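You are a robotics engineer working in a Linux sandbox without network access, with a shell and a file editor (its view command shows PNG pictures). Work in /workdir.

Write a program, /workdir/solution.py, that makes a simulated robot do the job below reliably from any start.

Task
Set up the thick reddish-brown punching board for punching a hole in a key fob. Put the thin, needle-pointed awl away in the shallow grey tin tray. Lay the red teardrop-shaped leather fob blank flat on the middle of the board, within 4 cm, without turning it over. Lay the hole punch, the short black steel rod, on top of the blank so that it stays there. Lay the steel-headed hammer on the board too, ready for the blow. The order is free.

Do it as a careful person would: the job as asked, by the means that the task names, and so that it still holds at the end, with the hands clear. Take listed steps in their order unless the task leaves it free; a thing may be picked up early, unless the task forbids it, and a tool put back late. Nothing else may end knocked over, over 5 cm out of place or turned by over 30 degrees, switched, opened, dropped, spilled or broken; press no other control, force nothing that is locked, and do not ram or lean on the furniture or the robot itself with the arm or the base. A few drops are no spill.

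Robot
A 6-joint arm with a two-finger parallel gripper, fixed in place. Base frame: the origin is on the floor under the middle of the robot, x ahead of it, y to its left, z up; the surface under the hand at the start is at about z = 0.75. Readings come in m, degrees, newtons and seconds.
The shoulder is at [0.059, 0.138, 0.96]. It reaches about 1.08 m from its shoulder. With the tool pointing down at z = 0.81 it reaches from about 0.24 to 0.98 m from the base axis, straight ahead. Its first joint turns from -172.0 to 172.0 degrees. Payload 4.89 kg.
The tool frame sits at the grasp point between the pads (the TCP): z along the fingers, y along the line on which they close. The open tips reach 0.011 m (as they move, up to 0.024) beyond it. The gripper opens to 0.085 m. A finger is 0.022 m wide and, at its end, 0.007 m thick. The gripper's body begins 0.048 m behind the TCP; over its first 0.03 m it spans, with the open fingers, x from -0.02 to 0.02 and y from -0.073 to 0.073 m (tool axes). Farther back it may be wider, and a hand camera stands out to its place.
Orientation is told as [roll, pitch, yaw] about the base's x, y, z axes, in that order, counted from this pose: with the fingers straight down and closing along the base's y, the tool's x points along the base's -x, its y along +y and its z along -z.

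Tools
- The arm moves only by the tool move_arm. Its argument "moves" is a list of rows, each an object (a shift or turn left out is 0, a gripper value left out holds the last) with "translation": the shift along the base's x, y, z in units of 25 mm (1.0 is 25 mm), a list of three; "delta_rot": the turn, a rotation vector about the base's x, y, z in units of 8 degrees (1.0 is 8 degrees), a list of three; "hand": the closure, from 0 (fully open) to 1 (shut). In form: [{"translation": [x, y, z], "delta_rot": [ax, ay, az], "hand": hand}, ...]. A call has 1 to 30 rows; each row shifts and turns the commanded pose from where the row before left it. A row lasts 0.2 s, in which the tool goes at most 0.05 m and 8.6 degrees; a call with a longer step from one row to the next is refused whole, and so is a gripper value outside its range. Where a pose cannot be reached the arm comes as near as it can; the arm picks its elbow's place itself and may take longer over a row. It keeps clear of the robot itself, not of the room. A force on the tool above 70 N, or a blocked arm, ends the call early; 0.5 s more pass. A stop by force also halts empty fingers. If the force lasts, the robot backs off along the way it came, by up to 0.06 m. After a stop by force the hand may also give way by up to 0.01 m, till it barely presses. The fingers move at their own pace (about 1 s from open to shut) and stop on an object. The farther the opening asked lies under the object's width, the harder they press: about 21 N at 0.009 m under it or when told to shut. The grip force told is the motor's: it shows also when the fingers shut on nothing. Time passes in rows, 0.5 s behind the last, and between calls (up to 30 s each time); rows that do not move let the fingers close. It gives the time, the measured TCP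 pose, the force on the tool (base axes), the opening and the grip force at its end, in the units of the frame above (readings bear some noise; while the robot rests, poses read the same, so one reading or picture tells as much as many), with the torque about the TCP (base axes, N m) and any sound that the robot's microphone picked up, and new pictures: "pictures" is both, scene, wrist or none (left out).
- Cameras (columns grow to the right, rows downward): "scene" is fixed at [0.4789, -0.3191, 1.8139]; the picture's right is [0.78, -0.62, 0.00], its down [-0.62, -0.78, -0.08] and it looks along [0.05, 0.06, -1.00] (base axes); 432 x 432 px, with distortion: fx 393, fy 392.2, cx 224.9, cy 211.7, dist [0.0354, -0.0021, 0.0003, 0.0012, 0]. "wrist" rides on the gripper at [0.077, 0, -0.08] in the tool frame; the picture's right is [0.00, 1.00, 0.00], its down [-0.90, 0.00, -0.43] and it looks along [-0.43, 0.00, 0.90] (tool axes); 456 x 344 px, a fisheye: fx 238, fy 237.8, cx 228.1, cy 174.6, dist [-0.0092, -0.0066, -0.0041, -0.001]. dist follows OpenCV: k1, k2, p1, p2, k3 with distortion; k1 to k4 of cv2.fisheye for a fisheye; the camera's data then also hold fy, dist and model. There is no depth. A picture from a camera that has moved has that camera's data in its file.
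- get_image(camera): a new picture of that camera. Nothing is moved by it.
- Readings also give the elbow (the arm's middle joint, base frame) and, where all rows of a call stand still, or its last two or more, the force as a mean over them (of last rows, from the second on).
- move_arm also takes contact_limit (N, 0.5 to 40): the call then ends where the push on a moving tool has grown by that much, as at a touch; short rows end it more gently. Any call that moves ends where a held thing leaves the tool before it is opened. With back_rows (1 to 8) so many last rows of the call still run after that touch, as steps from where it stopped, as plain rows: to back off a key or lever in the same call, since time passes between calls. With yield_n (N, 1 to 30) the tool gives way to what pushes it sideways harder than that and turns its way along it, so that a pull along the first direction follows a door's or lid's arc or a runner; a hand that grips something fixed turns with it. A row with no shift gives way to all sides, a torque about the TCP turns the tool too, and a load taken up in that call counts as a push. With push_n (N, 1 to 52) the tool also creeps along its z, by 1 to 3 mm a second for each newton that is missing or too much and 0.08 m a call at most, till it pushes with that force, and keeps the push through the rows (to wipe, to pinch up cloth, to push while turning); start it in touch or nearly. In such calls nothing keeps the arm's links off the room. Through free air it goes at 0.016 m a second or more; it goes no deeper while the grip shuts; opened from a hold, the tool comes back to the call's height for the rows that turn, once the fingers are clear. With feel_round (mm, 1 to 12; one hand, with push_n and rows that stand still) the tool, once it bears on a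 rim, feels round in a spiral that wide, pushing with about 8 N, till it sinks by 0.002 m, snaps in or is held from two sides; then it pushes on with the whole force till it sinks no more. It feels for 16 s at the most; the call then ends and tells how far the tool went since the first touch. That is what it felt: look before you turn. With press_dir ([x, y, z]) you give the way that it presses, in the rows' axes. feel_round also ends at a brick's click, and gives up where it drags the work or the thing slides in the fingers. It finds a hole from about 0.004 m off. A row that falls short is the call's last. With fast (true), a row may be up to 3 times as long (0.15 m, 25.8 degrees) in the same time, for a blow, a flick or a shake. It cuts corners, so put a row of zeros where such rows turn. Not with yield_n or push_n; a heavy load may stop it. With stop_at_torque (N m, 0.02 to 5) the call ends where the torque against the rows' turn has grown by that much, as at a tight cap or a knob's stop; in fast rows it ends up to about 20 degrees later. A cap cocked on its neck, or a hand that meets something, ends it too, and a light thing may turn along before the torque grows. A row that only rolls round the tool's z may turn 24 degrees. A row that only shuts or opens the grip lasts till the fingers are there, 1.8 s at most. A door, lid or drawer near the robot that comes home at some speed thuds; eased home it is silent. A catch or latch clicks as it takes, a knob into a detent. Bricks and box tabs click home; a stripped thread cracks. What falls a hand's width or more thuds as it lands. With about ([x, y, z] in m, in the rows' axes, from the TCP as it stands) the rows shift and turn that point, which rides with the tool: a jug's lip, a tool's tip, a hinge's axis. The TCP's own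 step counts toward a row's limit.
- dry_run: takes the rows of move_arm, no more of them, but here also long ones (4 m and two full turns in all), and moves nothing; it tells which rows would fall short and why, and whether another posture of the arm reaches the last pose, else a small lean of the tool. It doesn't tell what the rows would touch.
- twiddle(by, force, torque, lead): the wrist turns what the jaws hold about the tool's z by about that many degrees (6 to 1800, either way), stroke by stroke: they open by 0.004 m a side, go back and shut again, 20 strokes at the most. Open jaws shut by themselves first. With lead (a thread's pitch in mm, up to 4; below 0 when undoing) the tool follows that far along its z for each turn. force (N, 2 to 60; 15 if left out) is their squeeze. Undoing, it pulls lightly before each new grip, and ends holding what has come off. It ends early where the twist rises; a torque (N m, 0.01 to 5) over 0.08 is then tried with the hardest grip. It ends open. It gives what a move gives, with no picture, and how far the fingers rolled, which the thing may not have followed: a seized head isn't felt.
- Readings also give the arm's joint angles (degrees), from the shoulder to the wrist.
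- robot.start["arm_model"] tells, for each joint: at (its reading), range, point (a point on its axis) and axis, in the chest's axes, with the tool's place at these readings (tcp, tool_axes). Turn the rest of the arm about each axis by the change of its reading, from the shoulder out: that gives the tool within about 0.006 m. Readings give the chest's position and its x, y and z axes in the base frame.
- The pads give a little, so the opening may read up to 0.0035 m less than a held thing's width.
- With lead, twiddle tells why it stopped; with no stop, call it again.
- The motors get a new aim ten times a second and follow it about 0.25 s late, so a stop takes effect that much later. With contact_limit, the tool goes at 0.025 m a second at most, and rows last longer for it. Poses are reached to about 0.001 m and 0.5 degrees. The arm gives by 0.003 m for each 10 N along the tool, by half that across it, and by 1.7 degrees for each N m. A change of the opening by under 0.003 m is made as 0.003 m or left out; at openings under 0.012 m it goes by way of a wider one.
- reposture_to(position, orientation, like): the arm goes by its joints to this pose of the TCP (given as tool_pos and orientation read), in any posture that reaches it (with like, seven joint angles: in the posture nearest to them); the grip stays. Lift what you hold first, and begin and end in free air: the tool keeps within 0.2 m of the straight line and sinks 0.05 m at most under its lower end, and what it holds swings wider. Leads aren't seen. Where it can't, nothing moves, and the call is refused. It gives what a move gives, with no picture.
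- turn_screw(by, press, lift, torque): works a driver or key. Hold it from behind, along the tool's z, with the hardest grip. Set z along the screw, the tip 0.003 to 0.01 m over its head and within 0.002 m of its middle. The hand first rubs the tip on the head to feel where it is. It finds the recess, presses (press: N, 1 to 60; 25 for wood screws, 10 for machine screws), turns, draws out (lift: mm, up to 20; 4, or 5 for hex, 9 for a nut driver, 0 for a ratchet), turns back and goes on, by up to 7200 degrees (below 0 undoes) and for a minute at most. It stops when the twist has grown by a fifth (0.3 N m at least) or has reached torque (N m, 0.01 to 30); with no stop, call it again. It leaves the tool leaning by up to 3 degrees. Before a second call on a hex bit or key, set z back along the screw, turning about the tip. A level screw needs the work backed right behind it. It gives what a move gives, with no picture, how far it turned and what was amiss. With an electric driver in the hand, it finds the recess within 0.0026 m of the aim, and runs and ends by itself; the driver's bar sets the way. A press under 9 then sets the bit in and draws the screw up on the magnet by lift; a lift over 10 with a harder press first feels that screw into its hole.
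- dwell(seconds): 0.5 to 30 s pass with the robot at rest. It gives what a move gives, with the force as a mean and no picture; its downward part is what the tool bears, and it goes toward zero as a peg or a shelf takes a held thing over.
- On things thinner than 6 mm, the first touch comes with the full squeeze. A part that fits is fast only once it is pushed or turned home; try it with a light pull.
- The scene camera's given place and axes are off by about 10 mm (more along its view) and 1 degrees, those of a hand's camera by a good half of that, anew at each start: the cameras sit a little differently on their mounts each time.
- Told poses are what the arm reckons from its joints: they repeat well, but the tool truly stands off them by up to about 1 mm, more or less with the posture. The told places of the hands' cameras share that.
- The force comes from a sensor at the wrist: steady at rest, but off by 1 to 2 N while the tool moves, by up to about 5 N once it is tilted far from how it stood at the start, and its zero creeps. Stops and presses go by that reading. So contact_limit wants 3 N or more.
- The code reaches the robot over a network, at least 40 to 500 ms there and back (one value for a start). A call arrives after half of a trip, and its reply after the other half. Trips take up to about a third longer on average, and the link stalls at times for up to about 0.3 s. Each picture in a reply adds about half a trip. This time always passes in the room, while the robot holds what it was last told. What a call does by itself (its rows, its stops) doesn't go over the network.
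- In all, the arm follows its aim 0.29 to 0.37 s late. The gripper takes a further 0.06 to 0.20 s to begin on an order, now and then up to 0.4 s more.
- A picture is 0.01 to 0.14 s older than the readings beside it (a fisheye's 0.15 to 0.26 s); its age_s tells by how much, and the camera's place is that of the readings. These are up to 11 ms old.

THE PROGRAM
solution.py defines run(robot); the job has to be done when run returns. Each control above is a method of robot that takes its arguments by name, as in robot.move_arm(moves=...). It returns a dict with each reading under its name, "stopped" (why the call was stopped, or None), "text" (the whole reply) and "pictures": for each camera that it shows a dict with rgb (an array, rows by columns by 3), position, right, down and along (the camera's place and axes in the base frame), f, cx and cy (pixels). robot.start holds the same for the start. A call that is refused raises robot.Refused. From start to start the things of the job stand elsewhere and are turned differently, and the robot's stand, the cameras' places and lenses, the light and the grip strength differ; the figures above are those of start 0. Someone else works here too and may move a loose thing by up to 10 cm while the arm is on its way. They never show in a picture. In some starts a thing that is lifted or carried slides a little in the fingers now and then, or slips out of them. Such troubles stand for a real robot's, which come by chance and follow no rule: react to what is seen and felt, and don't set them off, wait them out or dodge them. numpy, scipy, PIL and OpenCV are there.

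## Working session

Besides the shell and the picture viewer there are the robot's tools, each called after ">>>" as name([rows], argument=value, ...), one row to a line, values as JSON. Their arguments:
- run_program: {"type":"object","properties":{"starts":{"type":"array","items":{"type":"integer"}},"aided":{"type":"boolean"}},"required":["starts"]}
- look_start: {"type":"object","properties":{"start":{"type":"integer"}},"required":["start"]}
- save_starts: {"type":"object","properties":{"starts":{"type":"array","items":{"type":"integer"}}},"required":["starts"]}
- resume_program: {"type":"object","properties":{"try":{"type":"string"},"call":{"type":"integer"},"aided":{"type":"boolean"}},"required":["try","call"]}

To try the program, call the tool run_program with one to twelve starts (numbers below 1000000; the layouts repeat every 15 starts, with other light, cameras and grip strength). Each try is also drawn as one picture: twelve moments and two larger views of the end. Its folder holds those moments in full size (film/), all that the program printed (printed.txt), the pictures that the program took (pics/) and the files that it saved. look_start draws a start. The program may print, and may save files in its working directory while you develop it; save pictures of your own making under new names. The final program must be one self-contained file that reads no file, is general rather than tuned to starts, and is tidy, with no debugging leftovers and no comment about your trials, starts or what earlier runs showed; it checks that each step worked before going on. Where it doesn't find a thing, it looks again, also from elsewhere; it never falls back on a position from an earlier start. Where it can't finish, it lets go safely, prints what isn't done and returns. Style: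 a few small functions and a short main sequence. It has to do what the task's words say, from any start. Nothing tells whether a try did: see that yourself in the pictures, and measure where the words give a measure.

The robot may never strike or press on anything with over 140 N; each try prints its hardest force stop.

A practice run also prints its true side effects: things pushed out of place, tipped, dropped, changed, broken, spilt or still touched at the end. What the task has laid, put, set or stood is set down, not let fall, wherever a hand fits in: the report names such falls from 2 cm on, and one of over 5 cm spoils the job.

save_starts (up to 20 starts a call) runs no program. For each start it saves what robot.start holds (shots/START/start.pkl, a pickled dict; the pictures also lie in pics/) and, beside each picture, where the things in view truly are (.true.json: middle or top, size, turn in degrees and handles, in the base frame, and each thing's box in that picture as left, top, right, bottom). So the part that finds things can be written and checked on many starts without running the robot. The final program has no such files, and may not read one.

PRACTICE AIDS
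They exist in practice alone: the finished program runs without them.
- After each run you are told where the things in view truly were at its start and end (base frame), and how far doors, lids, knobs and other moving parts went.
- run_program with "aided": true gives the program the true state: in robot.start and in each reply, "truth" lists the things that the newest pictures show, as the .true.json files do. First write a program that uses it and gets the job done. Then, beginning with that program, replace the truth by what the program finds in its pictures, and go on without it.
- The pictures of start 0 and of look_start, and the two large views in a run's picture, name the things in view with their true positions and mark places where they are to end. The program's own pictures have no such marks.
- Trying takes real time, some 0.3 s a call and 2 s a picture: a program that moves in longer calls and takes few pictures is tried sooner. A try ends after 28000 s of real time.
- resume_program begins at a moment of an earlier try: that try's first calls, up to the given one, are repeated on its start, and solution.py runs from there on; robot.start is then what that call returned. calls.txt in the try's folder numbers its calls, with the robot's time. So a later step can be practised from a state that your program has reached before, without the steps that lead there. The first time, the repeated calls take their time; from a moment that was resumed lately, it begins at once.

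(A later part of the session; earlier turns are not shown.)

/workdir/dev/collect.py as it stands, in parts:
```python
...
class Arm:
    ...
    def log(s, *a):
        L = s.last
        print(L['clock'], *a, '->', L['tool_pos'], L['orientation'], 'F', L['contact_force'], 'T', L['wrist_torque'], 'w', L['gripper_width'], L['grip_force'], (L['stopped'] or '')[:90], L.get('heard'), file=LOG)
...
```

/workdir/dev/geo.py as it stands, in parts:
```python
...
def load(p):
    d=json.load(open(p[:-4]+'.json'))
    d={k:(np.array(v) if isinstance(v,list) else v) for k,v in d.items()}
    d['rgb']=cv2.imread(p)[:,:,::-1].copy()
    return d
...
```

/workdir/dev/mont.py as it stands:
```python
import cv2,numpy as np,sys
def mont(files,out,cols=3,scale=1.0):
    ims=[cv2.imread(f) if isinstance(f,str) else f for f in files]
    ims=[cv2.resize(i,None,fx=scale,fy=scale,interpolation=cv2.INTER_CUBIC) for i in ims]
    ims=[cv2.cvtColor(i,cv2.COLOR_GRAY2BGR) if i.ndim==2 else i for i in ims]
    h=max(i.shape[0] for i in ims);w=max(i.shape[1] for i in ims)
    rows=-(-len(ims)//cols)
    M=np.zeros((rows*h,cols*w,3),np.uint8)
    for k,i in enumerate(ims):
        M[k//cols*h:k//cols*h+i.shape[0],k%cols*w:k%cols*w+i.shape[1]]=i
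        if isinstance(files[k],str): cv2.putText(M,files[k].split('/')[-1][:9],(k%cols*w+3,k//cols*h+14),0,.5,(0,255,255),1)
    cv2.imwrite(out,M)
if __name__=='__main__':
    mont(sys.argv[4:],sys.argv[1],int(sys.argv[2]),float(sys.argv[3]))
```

View /workdir/dev/v.png

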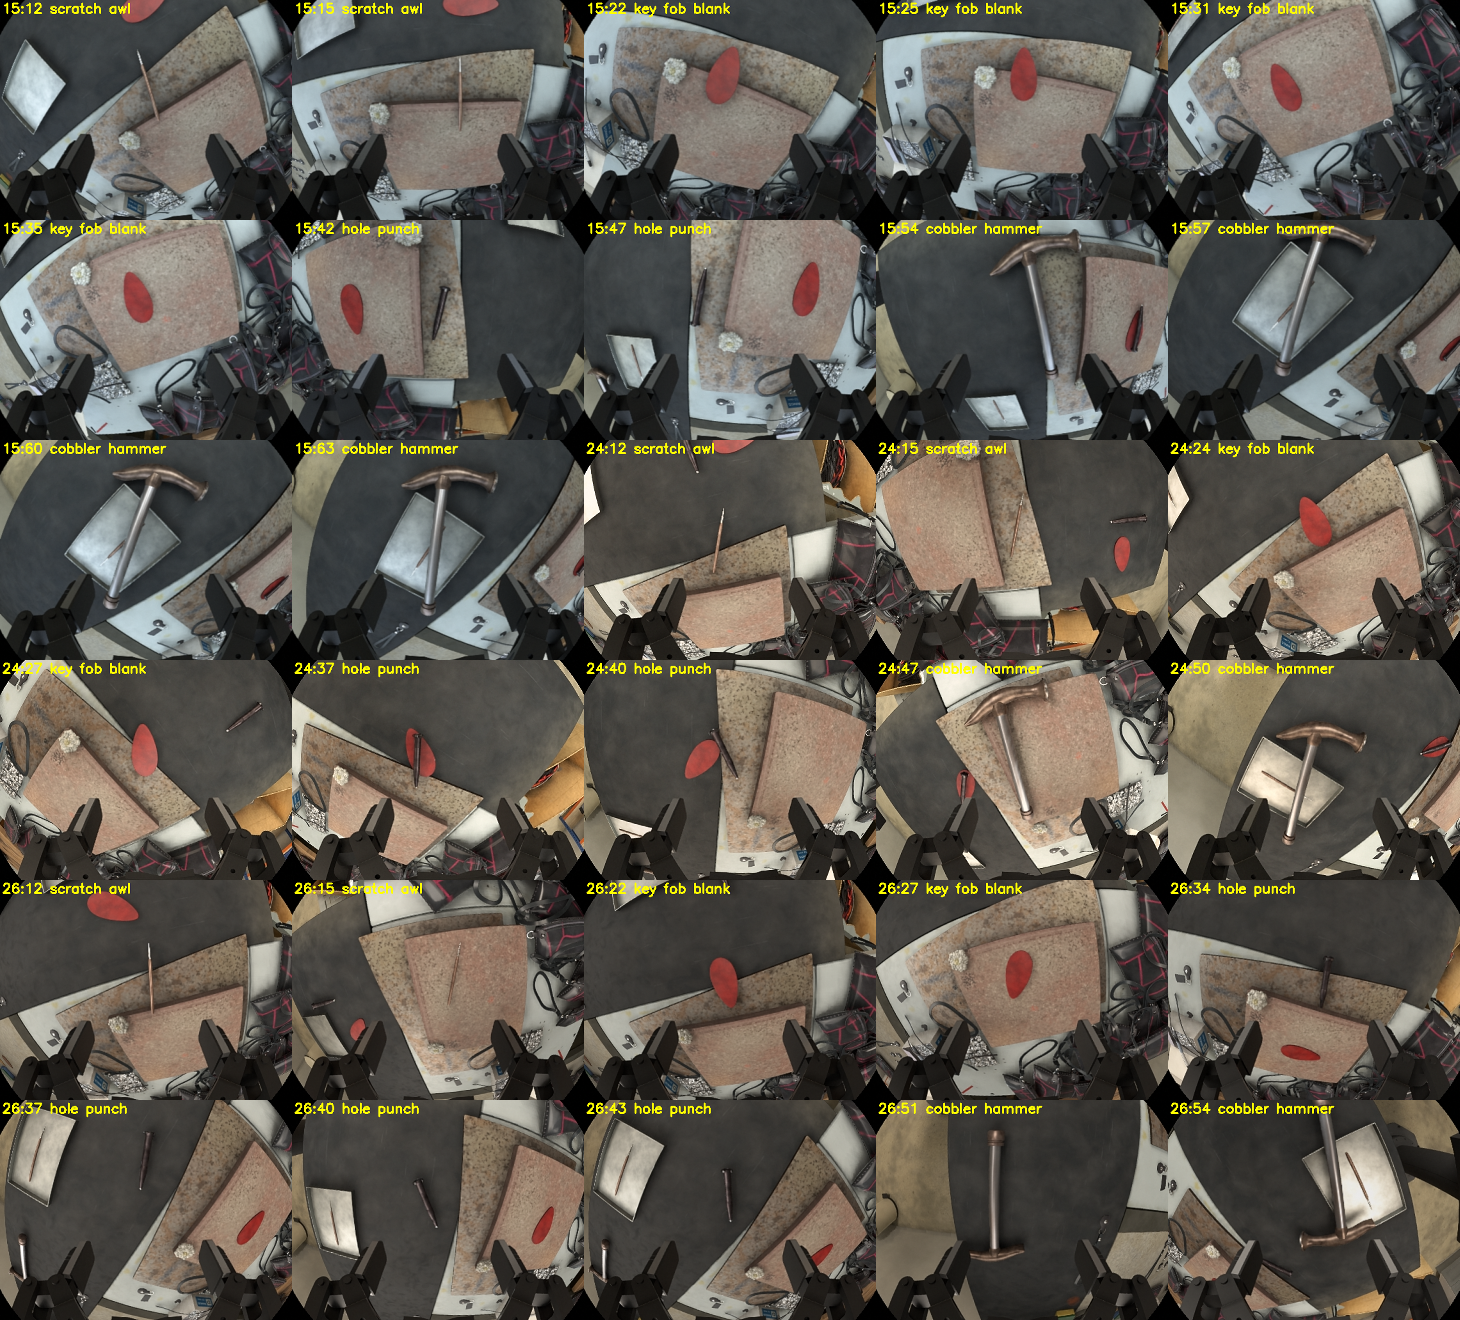

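```bash
cd /workdir; cat > dev/vis.py <<'E'
import cv2
import numpy as np
from scipy.optimize import least_squares
from scipy.spatial.transform import Rotation

BENCH = 0.75

def unit(a): return np.array([np.cos(np.radians(a)), np.sin(np.radians(a))])
def wrap(a, p=360): return (a + p / 2) % p - p / 2

def camera_pose(pic, fix):
    axes = np.array([pic["right"], pic["down"], pic["along"]]).T
    return pic["position"] + axes @ fix[:3], axes @ Rotation.from_rotvec(fix[3:6]).as_matrix()

def project(pic, fix, points):
    origin, axes = camera_pose(pic, fix)
    x, y, z = np.moveaxis((points - origin) @ axes, -1, 0)
    k, r = pic["dist"], np.hypot(x, y) + 1e-9
    if pic["model"] == "fisheye":
        t = np.arctan2(r, z)
        scale = t * np.polyval([k[3], k[2], k[1], k[0], 1], t * t) / r
    else:
        scale = np.polyval([k[4], k[1], k[0], 1], (r / z) ** 2) / z
    return pic["f"] * x * scale + pic["cx"], pic["fy"] * y * scale + pic["cy"]

def top_view(pic, fix, centre, half, z, res):
    g = np.arange(-round(half / res), round(half / res) + 1) * res
    pts = np.dstack([*np.meshgrid(centre[0] + g, centre[1] + g, indexing="ij"), np.full((len(g),) * 2, z)])
    u, v = (a.astype(np.float32) for a in project(pic, fix, pts))
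    return cv2.remap(pic["rgb"].astype(np.float32), u, v, cv2.INTER_CUBIC)

def calibrate(pics, centre, z, rounds=3, verbose=False):
    fit = np.r_[np.zeros(6), z]
    res, n, p = .001, 130, 16
    for search in (30, 6, 4)[:rounds]:
        maps = []
        for pic in pics:
            g = np.log(top_view(pic, fit, centre, n * res, fit[6], res).clip(0).mean(2) + 10)
            maps.append(cv2.GaussianBlur(g, (0, 0), .8) - cv2.GaussianBlur(g, (0, 0), 5))
        pairs = []
        for k in range(1, len(pics)):
            for i in range(n - 75, n + 76, 15):
                for j in range(n - 75, n + 76, 15):
                    s = cv2.matchTemplate(maps[k][i - p - search:i + p + search + 1, j - p - search:j + p + search + 1], maps[0][i - p:i + p + 1, j - p:j + p + 1], cv2.TM_CCOEFF_NORMED)
                    a, b = np.unravel_index(s.argmax(), s.shape)
                    if s[a, b] > .45 and 0 < min(a, b) and max(a, b) < 2 * search:
                        da = .5 * (s[a - 1, b] - s[a + 1, b]) / (s[a - 1, b] - 2 * s[a, b] + s[a + 1, b])
                        db = .5 * (s[a, b - 1] - s[a, b + 1]) / (s[a, b - 1] - 2 * s[a, b] + s[a, b + 1])
                        pairs.append((k, i - n, j - n, i - n + a + da - search, j - n + b + db - search))
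        pairs = np.array(pairs)
        def rays(k, ij):
            o, A = camera_pose(pics[k], fit)
            return (np.c_[centre + ij * res, np.full(len(ij), fit[6])] - o) @ A
        R = [(k, rays(0, pairs[pairs[:, 0] == k, 1:3]), rays(k, pairs[pairs[:, 0] == k, 3:5])) for k in range(1, len(pics))]
        def hit(k, r, x):
            o, A = camera_pose(pics[k], x); d = r @ A.T
            return (o + d * ((x[6] - o[2]) / d[:, 2:]))[:, :2]
        def resid(x):
            return np.concatenate([(hit(0, a, x) - hit(k, b, x)).ravel() for k, a, b in R] + [x[:3] * .05, x[3:6] * .02])
        fit = least_squares(resid, fit, loss="soft_l1", f_scale=.002, x_scale=.01).x
        fit = least_squares(resid, fit, loss="cauchy", f_scale=.0007, x_scale=.01).x
        if verbose: print([len(r[1]) for r in R], np.round(fit[:3] * 1000, 1), np.round(np.degrees(fit[3:6]), 2), round(fit[6], 4), 'med', np.round(np.median(abs(resid(fit))) * 1000, 2))
    return fit
E
cat > dev/t3.py <<'E'
import sys,pickle,time;sys.path.insert(0,'dev')
from vis import *
for r in sys.argv[1:]:
    D=pickle.load(open(f'runs/{r}/data.pkl','rb'))
    b=np.array([t for t in D[0]['truth'] if t['name']=='punching board'][0]['centre'][:2])
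    P=[d['pictures']['wrist'] for d in D if d['tag']=='calib']
    print(r); t=time.time()
    calibrate(P,b,.77,verbose=True); print(time.time()-t)
    for sub in ([0,1,2,3],[0,1,2,4],[0,1,3],[0,2,3],[0,1,2]):
        fit=calibrate([P[i] for i in sub],b,.77); print(sub,np.round(fit[:3] * 1000, 1), np.round(np.degrees(fit[3:6]), 2), round(fit[6], 4))
E
python3 dev/t3.py 005_start15 005_start24 005_start26
```

```text
005_start15
[121, 121, 121, 118] [-2.7  7.4  8.6] [ 0.04 -0.31 -0.14] 0.7744 med 0.19
[121, 121, 121, 118] [-2.5  7.4  8.5] [ 0.05 -0.35 -0.1 ] 0.7745 med 0.2
[121, 121, 121, 118] [-2.5  7.4  8.5] [ 0.04 -0.36 -0.1 ] 0.7745 med 0.2
0.5030732154846191
[0, 1, 2, 3] [-2.3  5.6 11.6] [-0.18 -0.39 -0.19] 0.7737
[0, 1, 2, 4] [-2.6  7.6  7.6] [-0.17 -0.33 -0.17] 0.7782
[0, 1, 3] [-14.  -44.6 248.8] [ -1.18 -13.15  25.44] 0.7522
[0, 2, 3] [ 14.8 -48.9 263.9] [31.84 -0.61 -0.58] 0.7524
[0, 1, 2] [-2.3  9.2  4. ] [-0.16 -0.37 -0.27] 0.7817
005_start24
[120, 121, 121, 116] [-7.9  2.2 -1.5] [-0.35  0.37 -0.29] 0.7743 med 0.27
[121, 121, 121, 118] [-7.9  2.4 -2. ] [-0.32  0.36 -0.23] 0.7744 med 0.3
[121, 121, 121, 118] [-7.9  2.4 -2. ] [-0.32  0.36 -0.23] 0.7744 med 0.3
0.4352898597717285
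[0, 1, 2, 3] [-6.4  0.7  1.3] [-0.55  0.1  -0.57] 0.7737
[0, 1, 2, 4] [-8.1  4.  -4.9] [-0.47  0.44 -0.27] 0.7805
[0, 1, 3] [ -3.6   9.  -42.4] [-0.5  -0.25  0.11] 0.777
[0, 2, 3] [ -9.4   8.6 -46.3] [-0.58 -0.26  0.13] 0.777
[0, 1, 2] [-6.7  1.2  0.8] [-0.5   0.19 -0.7 ] 0.7743
005_start26
[121, 121, 118, 119] [ 0.1  1.9 -0.3] [-0.05 -0.06  0.85] 0.7746 med 0.17
[121, 121, 117, 119] [-0.   2.  -0.5] [-0.04 -0.05  0.84] 0.7746 med 0.18
[121, 121, 118, 119] [-0.   2.  -0.5] [-0.03 -0.04  0.84] 0.7746 med 0.18
0.41881895065307617
[0, 1, 2, 3] [0.4 0.3 2.6] [-0.27 -0.12  0.73] 0.7738
[0, 1, 2, 4] [-0.1  3.4 -3.2] [-0.14 -0.03  0.89] 0.7797
[0, 1, 3] [-13.  -52.4 272.5] [29.62 16.67  0.15] 0.7414
[0, 2, 3] [ 18.4 -42.5 260.4] [23.9  25.27  0.31] 0.7552
[0, 1, 2] [0.3 1.6 0.6] [-0.19 -0.11  0.79] 0.776
```

```bash
cd /workdir; cat > dev/data.py <<'E'
import sys,pickle,os;sys.path.insert(0,'dev')
import numpy as np, vis
def load(r):
    D=pickle.load(open(f'runs/{r}/data.pkl','rb'))
    b=np.array([t for t in D[0]['truth'] if t['name']=='punching board'][0]['centre'][:2])
    fit=vis.calibrate([d['pictures']['wrist'] for d in D if d['tag']=='calib'],b,.77,rounds=2)
    return D,fit
NAMES={'scratch awl':'awl','key fob blank':'blank','hole punch':'punch','cobbler hammer':'hammer','tin tray':'tray','punching board':'board'}
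def truth(d):
    o={}
    for t in d['truth']:
        n=NAMES.get(t['name'])
        if n is None or (n=='tray' and 'top' not in t): continue
        c=np.array(t.get('centre',t.get('top')));y=t['yaw']
        if n=='hammer': c[:2]+=.010*vis.unit(y-90); y+=180
        if n in('awl','punch','tray'): y+=90
        o[n]=(c,y,t.get('tilt',0))
    return o
E
cat > dev/t4.py <<'E'
from data import *; from vis import *; from mont import mont
def objview(pic,fit,c,h,z,hx,hy,res):
    a,b=np.meshgrid(np.arange(-round(hx/res),round(hx/res)+1)*res,np.arange(-round(hy/res),round(hy/res)+1)*res)
    P=c[:2]+a[...,None]*unit(h)+b[...,None]*unit(h-90)
    u,v=project(pic,fit,np.dstack([P,a*0+z]))
    return cv2.remap(pic['rgb'].astype('f4'),u.astype('f4'),v.astype('f4'),cv2.INTER_CUBIC)
S={'blank':(.06,.035,.0002,.7535),'punch':(.06,.02,.0002,.756),'awl':(.075,.02,.00025,.7785),'hammer':(.15,.1,.0005,.765),'board':(.15,.13,.0005,.776),'tray':(.1,.08,.00033,.764)}
acc={k:[] for k in S}
for r in ['005_start15','005_start24','005_start26']:
    D,fit=load(r);T0=truth(D[0])
    for d in D:
        for n,(c,h,_) in truth(d).items():
            if 'wrist' in d['pictures'] and np.linalg.norm(c-T0[n][0])<.002 and np.linalg.norm(c[:2]-d['tool_pos'][:2])<.09 and d['tool_pos'][2]>(.85 if n in('hammer','board','tray') else .8) and d['gripper_width']>.08:
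                if n=='board' and d['tag']!='calib': continue
                acc[n].append(objview(d['pictures']['wrist'],fit,c,h,S[n][3],*S[n][:3]))
out={}
for n in S:
    o=np.median(acc[n],0); print(n,len(acc[n]))
    o=(255*(o.clip(0,255)/255)**.7).astype('u1')[:,:,::-1].copy()
    st=.01/S[n][2];H,W=o.shape[:2]
    for i in range(-20,21):
        for j in range(-20,21): cv2.circle(o,(int(round(W//2+i*st)),int(round(H//2+j*st))),3 if i==j==0 else 1,(0,255,0) if i%5 or j%5 else (255,255,0),-1)
    out[n]=o[:,:601] if W>=601 else np.pad(o,((0,0),(0,601-W),(0,0)))
L=np.vstack([out[k] for k in('blank','punch','awl','hammer')]);R=np.vstack([out['board'],out['tray']])
R=np.pad(R,((0,max(0,len(L)-len(R))),(0,0),(0,0)))[:len(L)]
cv2.imwrite('dev/v.png',np.hstack([L,R]))
E
python3 dev/t4.py
```

```text
blank 7
punch 10
awl 18
hammer 4
board 15
tray 9
```

View /workdir/dev/v.png

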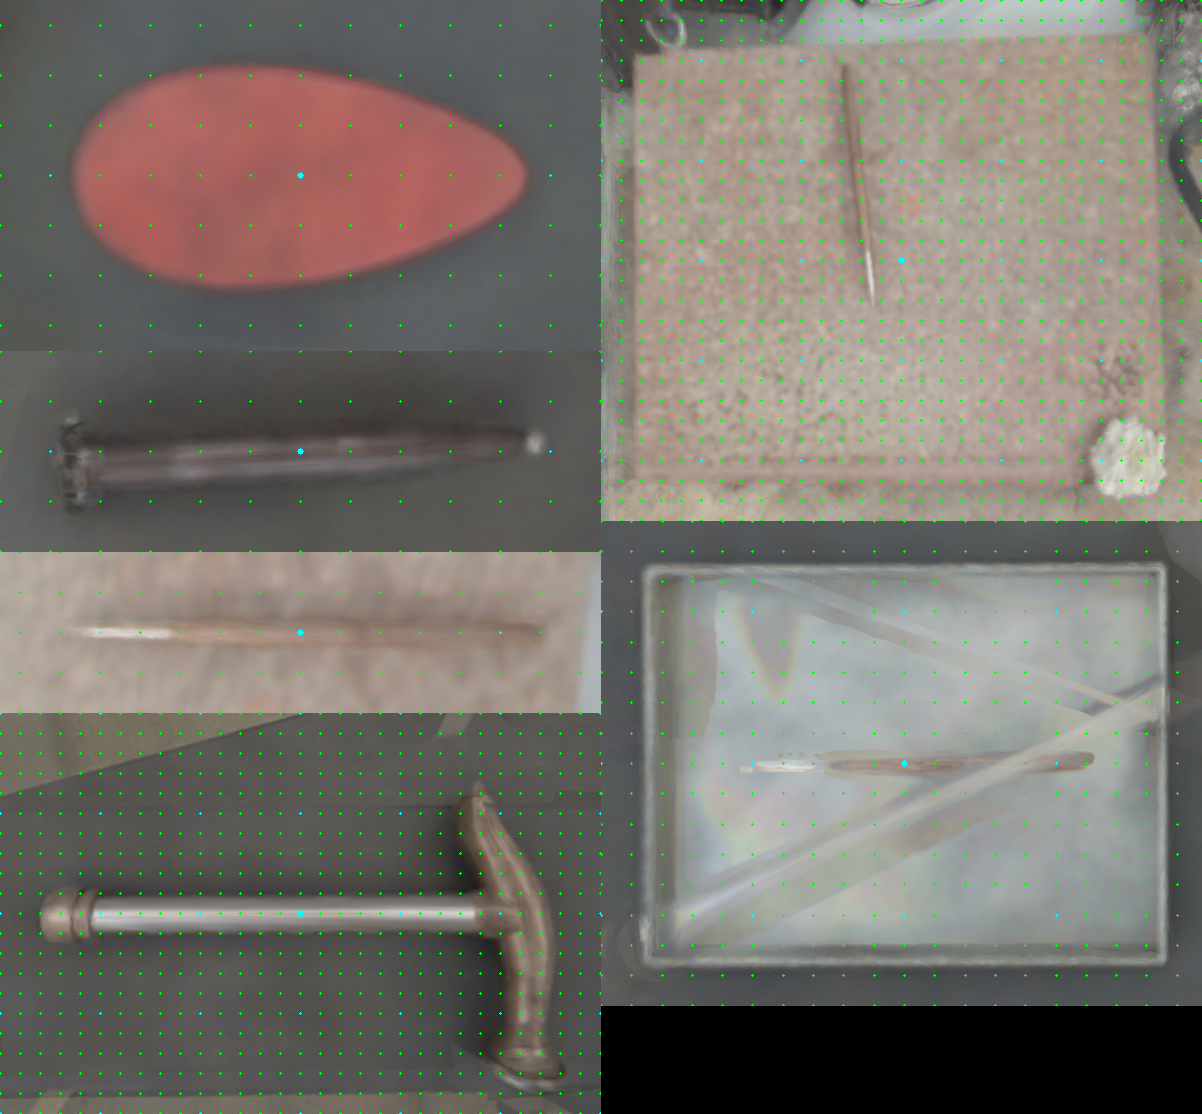

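```bash
cd /workdir; cat >> dev/vis.py <<'E'


def mirrored(profile):
    return profile + [(a, -b) for a, b in profile[::-1] if b]

OUT = {
 'awl': mirrored([(-59, 0), (-45, 1.5), (-31, 2), (-28, 3), (20, 3), (60, 2.2)]),
 'blank': mirrored([(-45, 0), (-44, 5.5), (-40, 12), (-32, 18), (-22, 21.5), (-12, 22.3), (0, 21.5), (15, 18.4), (30, 12.7), (41, 6), (45, 0)]),
 'punch': mirrored([(-48, 8.5), (-43, 8.5), (-43, 6), (15, 5.5), (47, 2.3)]),
 'hammer': [(-129, 8), (-120, 13.5), (-104, 13), (-104, 9.5), (97, 10), (80, 45), (87, 62), (115, 22), (125, 0), (122, -66), (132, -82), (96, -76), (104, -58), (102, -10), (-104, -9.5), (-104, -13), (-120, -13.5), (-129, -8)],
 'tray': mirrored([(-86, 66), (86, 66)]),
 'board': [(-132, 102), (123, 112), (133, -113), (-133, -112)],
}
RES = dict(awl=.001, blank=.0015, punch=.001, hammer=.002, tray=.002, board=.003)
HEIGHT = dict(awl=.0025, blank=.0035, punch=.006, hammer=.015, tray=.014, board=0)

def samples(name):
    pts = np.array(OUT[name], float) / 1000
    P, N = [], []
    for p, q in zip(pts, np.roll(pts, -1, 0)):
        n = max(1, round(np.linalg.norm(q - p) / RES[name] / 1.5))
        P += [p + (q - p) * (i + .5) / n for i in range(n)]
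        N += [np.arctan2(*(q - p)[::-1]) + np.pi / 2] * n
    return np.array(P), np.array(N)

def view(pic, fix, centre, half, z, res, gap):
    g = np.arange(-round(half / res), round(half / res) + 1) * res
    pts = np.dstack([*np.meshgrid(centre[0] + g, centre[1] + g, indexing="ij"), np.full((len(g),) * 2, z)])
    u, v = (a.astype(np.float32) for a in project(pic, fix, pts))
    H, W = pic['rgb'].shape[:2]
    seen = (u > 2) & (v > 2) & (u < W - 3) & (v < H - 3)
    if pic['model'] == 'fisheye':
        seen &= (np.hypot(u - pic['cx'], v - pic['cy']) < 232) & ((v < 212) | (abs(u - pic['cx']) < 1400 * gap - 65))
    rgb = pic['rgb'].astype(np.float32)
    s = res * pic['f'] / (pic['position'][2] - z) * .45
    if s > .5: rgb = cv2.GaussianBlur(rgb, (0, 0), s)
    return cv2.remap(rgb, u, v, cv2.INTER_CUBIC).clip(0, 255), seen

def field(img, seen, eps=.02, cw=2.5, sig=.8):
    L = np.log(img + 20)
    L = np.dstack([L.mean(2), cw * (L[..., 0] - L[..., 1]), cw * .5 * (L[..., 1] - L[..., 2])])
    L = cv2.GaussianBlur(L, (0, 0), sig)
    gx, gy = np.gradient(L, axis=(0, 1))
    z = ((gx + 1j * gy) ** 2).sum(2) / ((gx * gx + gy * gy).sum(2) + eps ** 2) * seen
    return np.dstack([z.real, z.imag]).astype(np.float32)

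def match(name, F, seen, top=3):
    P, N = samples(name); res = RES[name]
    r = int(np.linalg.norm(P, axis=1).max() / res) + 2
    F = cv2.GaussianBlur(F, (0, 0), .7)
    Fp = cv2.copyMakeBorder(F, r, r, r, r, 0)
    best = np.full(F.shape[:2], -9, np.float32); ang = best.copy()
    for h in np.arange(0, 360, 3):
        q = np.rint((P[:, :1] * unit(h) + P[:, 1:] * unit(h + 90)) / res).astype(int) + r
        K = np.zeros((2 * r + 1, 2 * r + 1, 2), np.float32)
        a = 2 * (N + np.radians(h))
        np.add.at(K, (q[:, 0], q[:, 1]), np.c_[np.cos(a), np.sin(a)] / len(P))
        s = cv2.matchTemplate(Fp, K, cv2.TM_CCORR)
        ang[s > best] = h; best = np.maximum(best, s)
    out = []
    for _ in range(top):
        i, j = np.unravel_index(best.argmax(), best.shape)
        out.append((best[i, j], (np.array([i, j]) - len(F) // 2) * res, ang[i, j]))
        cv2.circle(best, (int(j), int(i)), int(r * .7), -9, -1)
    return out
E
cat > dev/t5.py <<'E'
from data import *; from vis import *; from mont import mont
import time
for n in sys.argv[1:]:
  rows=[];t=time.time()
  for r in ['005_start15','005_start24','005_start26']:
    D,fit=load(r)
    for i,d in enumerate(D):
        T=truth(d)
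        if n not in T or 'wrist' not in d['pictures'] or d['gripper_width']<.08: continue
        c,h,_=T[n]
        if np.linalg.norm(c[:2]-d['tool_pos'][:2])>.09: continue
        if n in('board','tray','hammer') and d['tool_pos'][2]<.89: continue
        z=(.776 if c[2]>(.785 if n=='hammer' else .765) else .75)+HEIGHT[n]
        img,seen=view(d['pictures']['wrist'],fit,c,.25 if n in('board','hammer','tray') else .15,z,RES[n],d['gripper_width'])
        m=match(n,field(img,seen),seen)
        good=[x for x in m if np.linalg.norm(x[1])<.012];bad=[x for x in m if np.linalg.norm(x[1])>.03]
        rows.append((good[0][0] if good else 0,bad[0][0],f'{r[-2:]}:{i}',np.linalg.norm(good[0][1]) if good else 1,wrap(good[0][2]-h) if good else 0))
  print(n,len(rows),'t/pic',round((time.time()-t)/len(rows),2),'true q',np.round(np.percentile([x[0] for x in rows],[0,10,50,100]),2),'false q',np.round(np.percentile([x[1] for x in rows],[50,90,100]),2),'wrong',sum(x[0]<x[1] for x in rows),'flipped',sum(abs(x[4])>90 for x in rows))
  print('  ',[(x[2],round(float(x[0]),2),round(float(x[1]),2)) for x in sorted(rows,key=lambda x:x[0]-x[1])[:8]])
E
(python3 dev/t5.py awl blank tray & python3 dev/t5.py punch hammer board; wait)
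```

```text
punch 32 t/pic 1.08 true q [0.62 0.67 0.73 0.83] false q [0.67 0.76 0.79] wrong 8 flipped 2
   [('26:35', 0.65, 0.76), ('26:34', 0.67, 0.72), ('26:41', 0.73, 0.75), ('26:38', 0.72, 0.73), ('26:37', 0.73, 0.74), ('24:37', 0.75, 0.75), ('24:38', 0.77, 0.77), ('15:66', 0.79, 0.79)]
hammer 17 t/pic 1.09 true q [0.59 0.61 0.65 0.82] false q [0.39 0.47 0.48] wrong 0 flipped 0
   [('24:47', 0.63, 0.48), ('15:67', 0.64, 0.48), ('26:58', 0.65, 0.46), ('24:54', 0.67, 0.47), ('24:53', 0.6, 0.39), ('24:50', 0.64, 0.42), ('26:54', 0.62, 0.39), ('26:57', 0.59, 0.37)]
board 34 t/pic 0.58 true q [0.47 0.51 0.61 0.82] false q [0.29 0.35 0.43] wrong 0 flipped 0
   [('26:5', 0.51, 0.33), ('24:5', 0.54, 0.35), ('26:57', 0.47, 0.28), ('15:5', 0.54, 0.34), ('15:2', 0.49, 0.28), ('15:66', 0.48, 0.27), ('24:53', 0.54, 0.3), ('24:2', 0.52, 0.27)]
awl 41 t/pic 1.06 true q [0.   0.   0.   0.85] false q [0.81 0.9  0.93] wrong 34 flipped 8
   [('26:54', 0.0, 0.93), ('15:57', 0.0, 0.92), ('26:55', 0.0, 0.92), ('15:60', 0.0, 0.9), ('24:13', 0.0, 0.9), ('15:63', 0.0, 0.89), ('24:51', 0.0, 0.89), ('24:17', 0.0, 0.88)]
blank 44 t/pic 0.53 true q [0.69 0.84 0.96 0.97] false q [0.46 0.55 0.62] wrong 0 flipped 0
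   [('24:38', 0.69, 0.45), ('15:66', 0.87, 0.62), ('24:43', 0.77, 0.49), ('15:50', 0.88, 0.57), ('24:37', 0.77, 0.45), ('15:67', 0.89, 0.54), ('26:57', 0.96, 0.61), ('26:23', 0.82, 0.45)]
tray 9 t/pic 0.97 true q [0.7  0.7  0.86 0.91] false q [0.45 0.51 0.52] wrong 0 flipped 4
   [('15:60', 0.7, 0.49), ('15:63', 0.7, 0.45), ('15:57', 0.79, 0.48), ('24:20', 0.87, 0.52), ('24:0', 0.88, 0.5), ('26:54', 0.72, 0.34), ('26:18', 0.86, 0.41), ('15:7', 0.91, 0.41)]
```

```bash
cd /workdir; cat > dev/cache.py <<'E'
from data import *; from vis import *
C={n:[] for n in OUT}
for r in sys.argv[1:]:
    D,fit=load(r)
    for i,d in enumerate(D):
        T=truth(d)
        if 'wrist' not in d['pictures'] or d['gripper_width']<.08: continue
        for n in ('awl','punch'):
            if n not in T: continue
            c,h,_=T[n]
            if np.linalg.norm(c[:2]-d['tool_pos'][:2])>.09: continue
            z=(.776 if c[2]>.765 else .75)+HEIGHT[n]
            img,seen=view(d['pictures']['wrist'],fit,c,.19,z,RES[n],d['gripper_width'])
            C[n].append((f'{r[-2:]}:{i}',img.astype('f2'),seen,h))
pickle.dump(C,open('dev/cache.pkl','wb'))
E
python3 dev/cache.py 005_start15 005_start24 005_start26
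cat > dev/t6.py <<'E'
from data import *; from vis import *; from mont import mont
C=pickle.load(open('dev/cache.pkl','rb'))
out=[]
for n in('awl','punch'):
  for k,img,seen,h in C[n][::1]:
    M=cv2.getRotationMatrix2D((190,190),90-h,1); M[:,2]+=np.array([80-190,22-190])
    o=cv2.warpAffine((img.astype('f4')*seen[...,None]),M,(160,44))
    o=cv2.resize((255*(o/255)**.75).astype('u1')[:,:,::-1],None,fx=1.4,fy=1.4).copy();cv2.putText(o,k,(0,10),0,.35,(0,255,255));out.append(o)
mont(out,'dev/v.png',6)
E
python3 dev/t6.py
```

```text
(no output)
```

View /workdir/dev/v.png

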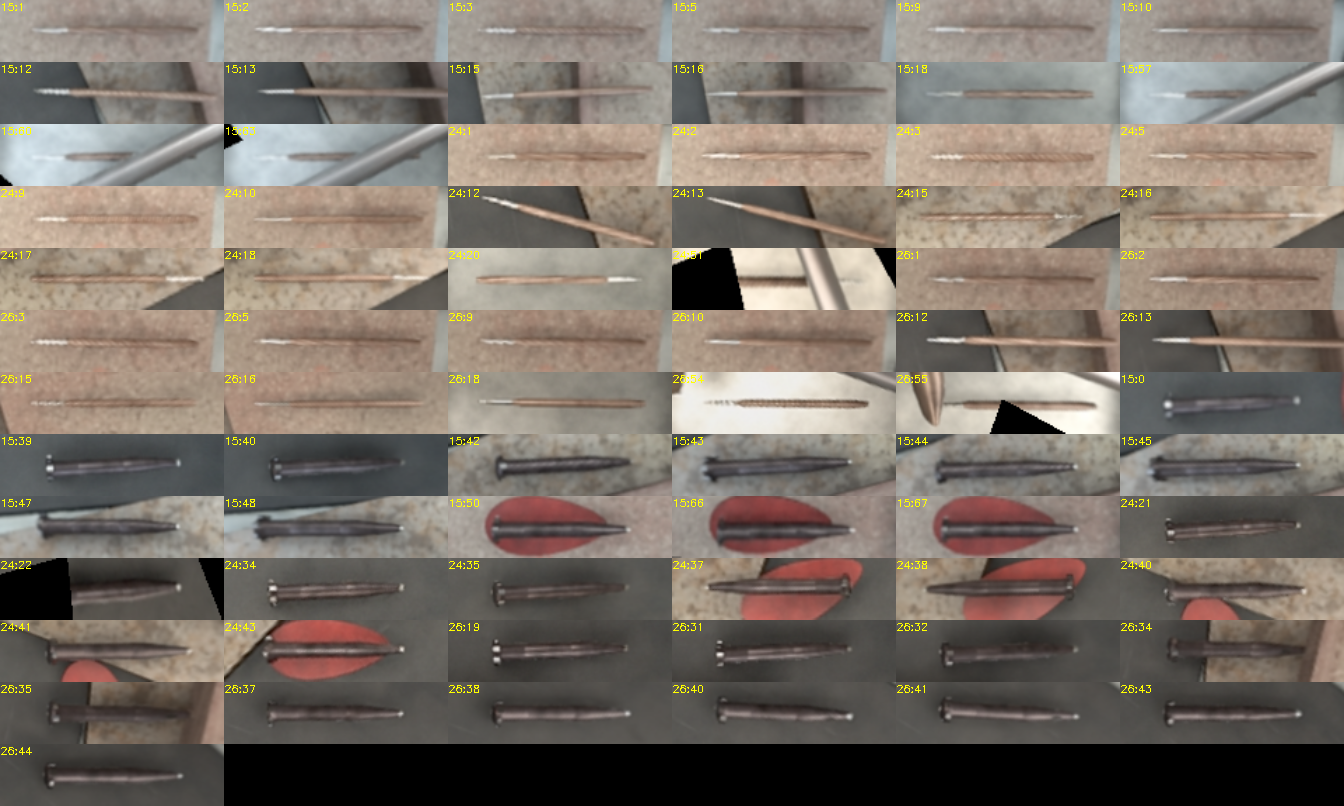

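```bash
cd /workdir; cat > dev/rod.py <<'E'
import cv2, numpy as np
def logcol(img, cw=2.5):
    L = np.log(img + 20)
    return np.dstack([L.mean(2), cw * (L[..., 0] - L[..., 1]), cw * (L[..., 1] - L[..., 2])])
def rod(img, seen, length, w, top=4, gap=3, eps=.02, kstep=1., kend=.5, kn=1., cw=2.5, seg=18, kmin=.0):
    L = logcol(img, cw); n = len(L); c = n // 2
    best = np.full((n, n), -9, np.float32); ang = best.copy()
    for h in range(0, 180, 3):
        M = cv2.getRotationMatrix2D((c, c), -h, 1)
        A = cv2.blur(cv2.warpAffine(L, M, (n, n)), (1, seg))
        ok = cv2.blur(cv2.warpAffine(seen.astype('f4'), M, (n, n)), (2 * w + 2 * gap + 3, seg)) > .98
        side = cv2.blur(A, (3, 1)); l, r = np.roll(side, w + gap, 1), np.roll(side, -w - gap, 1)
        sq = lambda x: cv2.transform(x * x, np.ones((1, 3)))
        def spread(k):
            m = cv2.blur(A, (k, 1)); return m, (cv2.blur(sq(A), (k, 1)) - sq(m)).clip(0)
        m, var = spread(2 * w + 1)
        ridge = np.sqrt(var + sq(m - (l + r) / 2)) - kstep * np.sqrt(sq(l - r)) / 2
        fl = np.sqrt(spread(9)[1]); noise = (np.roll(fl, w + gap + 4, 1) + np.roll(fl, -w - gap - 4, 1)) / 2
        q = ridge.clip(0) ** 2; q = q / (q + (kn * noise) ** 2 + eps ** 2) * ok
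        e = (length - seg) // 2
        body = np.array([np.roll(q, int(k), 0) for k in np.linspace(-e, e, round(length / seg))])
        ends = np.maximum(np.roll(q, e + seg + 6, 0), np.roll(q, -e - seg - 6, 0))
        s = body.mean(0) * (1 - kmin) + kmin * body.min(0) - kend * ends
        s = cv2.warpAffine(s, M, (n, n), flags=cv2.WARP_INVERSE_MAP | cv2.INTER_LINEAR)
        ang[s > best] = h; best = np.maximum(best, s)
    out = []
    yy, xx = np.ogrid[:n, :n]; best[np.hypot(yy - c, xx - c) > 125] = -9
    for _ in range(top):
        i, j = np.unravel_index(best.argmax(), best.shape)
        out.append((float(best[i, j]), (np.array([i, j]) - c) * .001, ang[i, j]))
        cv2.circle(best, (int(j), int(i)), 40, -9, -1)
    return out
E
cat > dev/t7.py <<'E'
from data import *; from vis import wrap, unit; from mont import mont; from rod import *
import time
cv2.setNumThreads(1)
C=pickle.load(open('dev/cache.pkl','rb'))
n=sys.argv[1]
SKIP={'awl':{'15:57','15:60','15:63','24:51','26:55'},'punch':{'24:22'}}[n]
for kw in sys.argv[2:]:
    rows=[];t=time.time();ims=[]
    for k,img,seen,h in C[n]:
        if k in SKIP: continue
        img=img.astype('f4')
        m=rod(img,seen,**{**(dict(length=112,w=2) if n=='awl' else dict(length=90,w=5)),**eval(f'dict({kw})')})
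        good=[x for x in m if np.linalg.norm(x[1])<.02];bad=[x for x in m if np.linalg.norm(x[1])>.045]
        rows.append((good[0][0] if good else 0,bad[0][0],k,np.linalg.norm(good[0][1]) if good else 1,wrap(good[0][2]-h,180) if good else 0))
        o=(img*seen[...,None]).astype('u1')[:,:,::-1].copy()
        for x,col in((good[:1],(0,255,0)),(bad[:1],(255,0,255))):
            for s,p,a in x:
                q=p*1000+190;cv2.line(o,tuple((q-50*unit(a)+8*unit(a+90))[::-1].astype(int).tolist()),tuple((q+50*unit(a)+8*unit(a+90))[::-1].astype(int).tolist()),col,1)
        cv2.putText(o,f'{k} {rows[-1][0]:.2f} {rows[-1][1]:.2f}',(0,20),0,.7,(0,255,255),2);ims.append(o)
    print(n,kw,len(rows),'t',round((time.time()-t)/len(rows),2),'true',np.round(np.percentile([x[0] for x in rows],[0,10,50,100]),2),'false',np.round(np.percentile([x[1] for x in rows],[50,90,100]),2),'wrong',sum(x[0]<x[1] for x in rows),'err',np.round(np.percentile([x[3] for x in rows],[50,90]),4))
    mont([ims[i] for i in np.argsort([x[0]-x[1] for x in rows])[:10]],f'dev/v_{n}.png',5,.7)
E
(python3 dev/t7.py awl "kend=.5"  & python3 dev/t7.py punch "kend=.5"; wait); python3 dev/mont.py dev/v.png 1 1 dev/v_awl.png dev/v_punch.png; grep -n "grip 0 " -B3 runs/005_start26/log.txt | cut -c1-150 | sed -n 30,55p
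```

```text
punch kend=.5 31 t 0.54 true [0.   0.83 0.95 0.99] false [0.88 0.96 0.98] wrong 7 err [0.0041 0.0152]
awl kend=.5 36 t 0.61 true [0.   0.84 0.93 1.  ] false [0.78 0.94 0.98] wrong 5 err [0.0062 0.0124]
--
89-176.9 go [ 0.8192 -0.1527  0.8253] -26 -> [0.8189, -0.1525, 0.825] [0.2, -0.2, -26.1] F [0.4, 0.8, -0.1] T [-0.12, 0.05, 0.02] w 0.056 0.0  None
90-180.1 go [ 0.8192 -0.1527  0.7633] -26 -> [0.8194, -0.1528, 0.7955] [-0.3, 0.0, -26.1] F [-0.3, 0.0, 1.4] T [-0.01, 0.0, 0.02] w 0.056 0.3 stopped 
91-181.1 go [ 0.8192 -0.1527  0.7982] -26 -> [0.8194, -0.1527, 0.7977] [0.1, 0.2, -26.1] F [-0.1, 0.6, 0.0] T [-0.08, -0.02, -0.03] w 0.056 0.1  None
92:183.2 grip 0 -> [0.8194, -0.1528, 0.7979] [0.1, 0.2, -26.1] F [-0.1, 0.6, 0.0] T [-0.07, -0.02, -0.01] w 0.0436 33.6  None
--
104-209.3 go [ 0.498  -0.102   0.8032] 0 -> [0.4976, -0.1016, 0.8023] [0.1, 0.2, 0.2] F [0.0, 0.2, 0.5] T [-0.04, 0.0, 0.01] w 0.0301 0.0  None
105-212.5 go [ 0.498  -0.102   0.7672] 0 -> [0.4982, -0.1019, 0.7735] [0.0, -0.3, 0.2] F [0.1, 0.3, 1.4] T [-0.06, 0.01, 0.01] w 0.0301 0.1 stopped in
106-213.5 go [ 0.498  -0.102   0.7749] 0 -> [0.4981, -0.1018, 0.7746] [0.0, -0.3, 0.2] F [-0.1, 0.0, 0.4] T [0.0, -0.02, 0.01] w 0.0301 0.0  None
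107:215.2 grip 0 -> [0.4982, -0.1018, 0.7746] [0.0, 0.2, 0.2] F [-0.1, 0.3, 0.5] T [-0.08, -0.02, 0.02] w 0.0112 33.3  None
--
117-231.8 go [ 0.7101 -0.1491  0.8032] 13 -> [0.7101, -0.1489, 0.8029] [0.0, 0.0, 13.2] F [-0.2, 0.5, 0.3] T [-0.08, -0.04, 0.01] w 0.0304 0.2  None
118-234.4 go [ 0.7101 -0.1491  0.7672] 13 -> [0.7101, -0.1491, 0.7812] [0.0, -0.1, 13.2] F [0.5, 0.4, 1.3] T [-0.06, 0.07, 0.01] w 0.0304 0.1 stopped 
119-235.4 go [ 0.7101 -0.1491  0.7826] 13 -> [0.71, -0.1488, 0.7824] [0.0, -0.1, 13.2] F [0.2, 0.5, 0.3] T [-0.07, 0.04, 0.0] w 0.0304 0.0  None
120:236.8 grip 0 -> [0.71, -0.1488, 0.7824] [0.0, -0.1, 13.2] F [0.2, 0.4, 0.3] T [-0.08, 0.03, -0.01] w 0.0108 33.9  None
--
130-253.8 go [ 0.6273 -0.1413  0.8032] -70 -> [0.6281, -0.1414, 0.8031] [-0.1, -0.1, -70.1] F [0.1, 0.3, 0.4] T [-0.05, -0.02, 0.03] w 0.0301 0.0  Non
131-256.9 go [ 0.6273 -0.1413  0.7672] -70 -> [0.627, -0.1418, 0.7735] [0.1, -0.1, -70.1] F [0.0, 0.2, 0.4] T [-0.03, -0.01, 0.01] w 0.0301 0.1 stoppe
132-257.9 go [ 0.6273 -0.1413  0.7749] -70 -> [0.6271, -0.1405, 0.7745] [0.1, -0.1, -70.1] F [0.6, 0.3, -0.1] T [-0.04, 0.08, 0.0] w 0.0301 0.2  None
133:259.6 grip 0 -> [0.6271, -0.1405, 0.7745] [0.1, -0.1, -70.1] F [0.6, 0.4, -0.1] T [-0.04, 0.08, 0.01] w 0.0115 33.8  None
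--
140-271.0 go [ 0.6364 -0.1367  0.8032] -59 -> [0.6362, -0.1363, 0.8027] [0.0, 0.1, -59.3] F [-0.1, 0.2, 0.2] T [-0.01, -0.02, 0.01] w 0.0295 0.2  None
141-274.1 go [ 0.6364 -0.1367  0.7672] -59 -> [0.6365, -0.1362, 0.7736] [-0.2, -0.3, -59.3] F [-0.1, 0.2, 1.0] T [-0.01, 0.0, 0.01] w 0.0295 0.1 stopp
142-275.1 go [ 0.6364 -0.1367  0.7749] -59 -> [0.6364, -0.137, 0.7747] [0.1, 0.1, -59.3] F [0.1, 0.3, 0.3] T [-0.03, 0.0, -0.01] w 0.0295 0.0  None
143:276.7 grip 0 -> [0.6364, -0.137, 0.7747] [0.1, 0.2, -59.3] F [0.1, 0.4, 0.2] T [-0.05, 0.03, -0.01] w 0.0112 34.0  None
--
```

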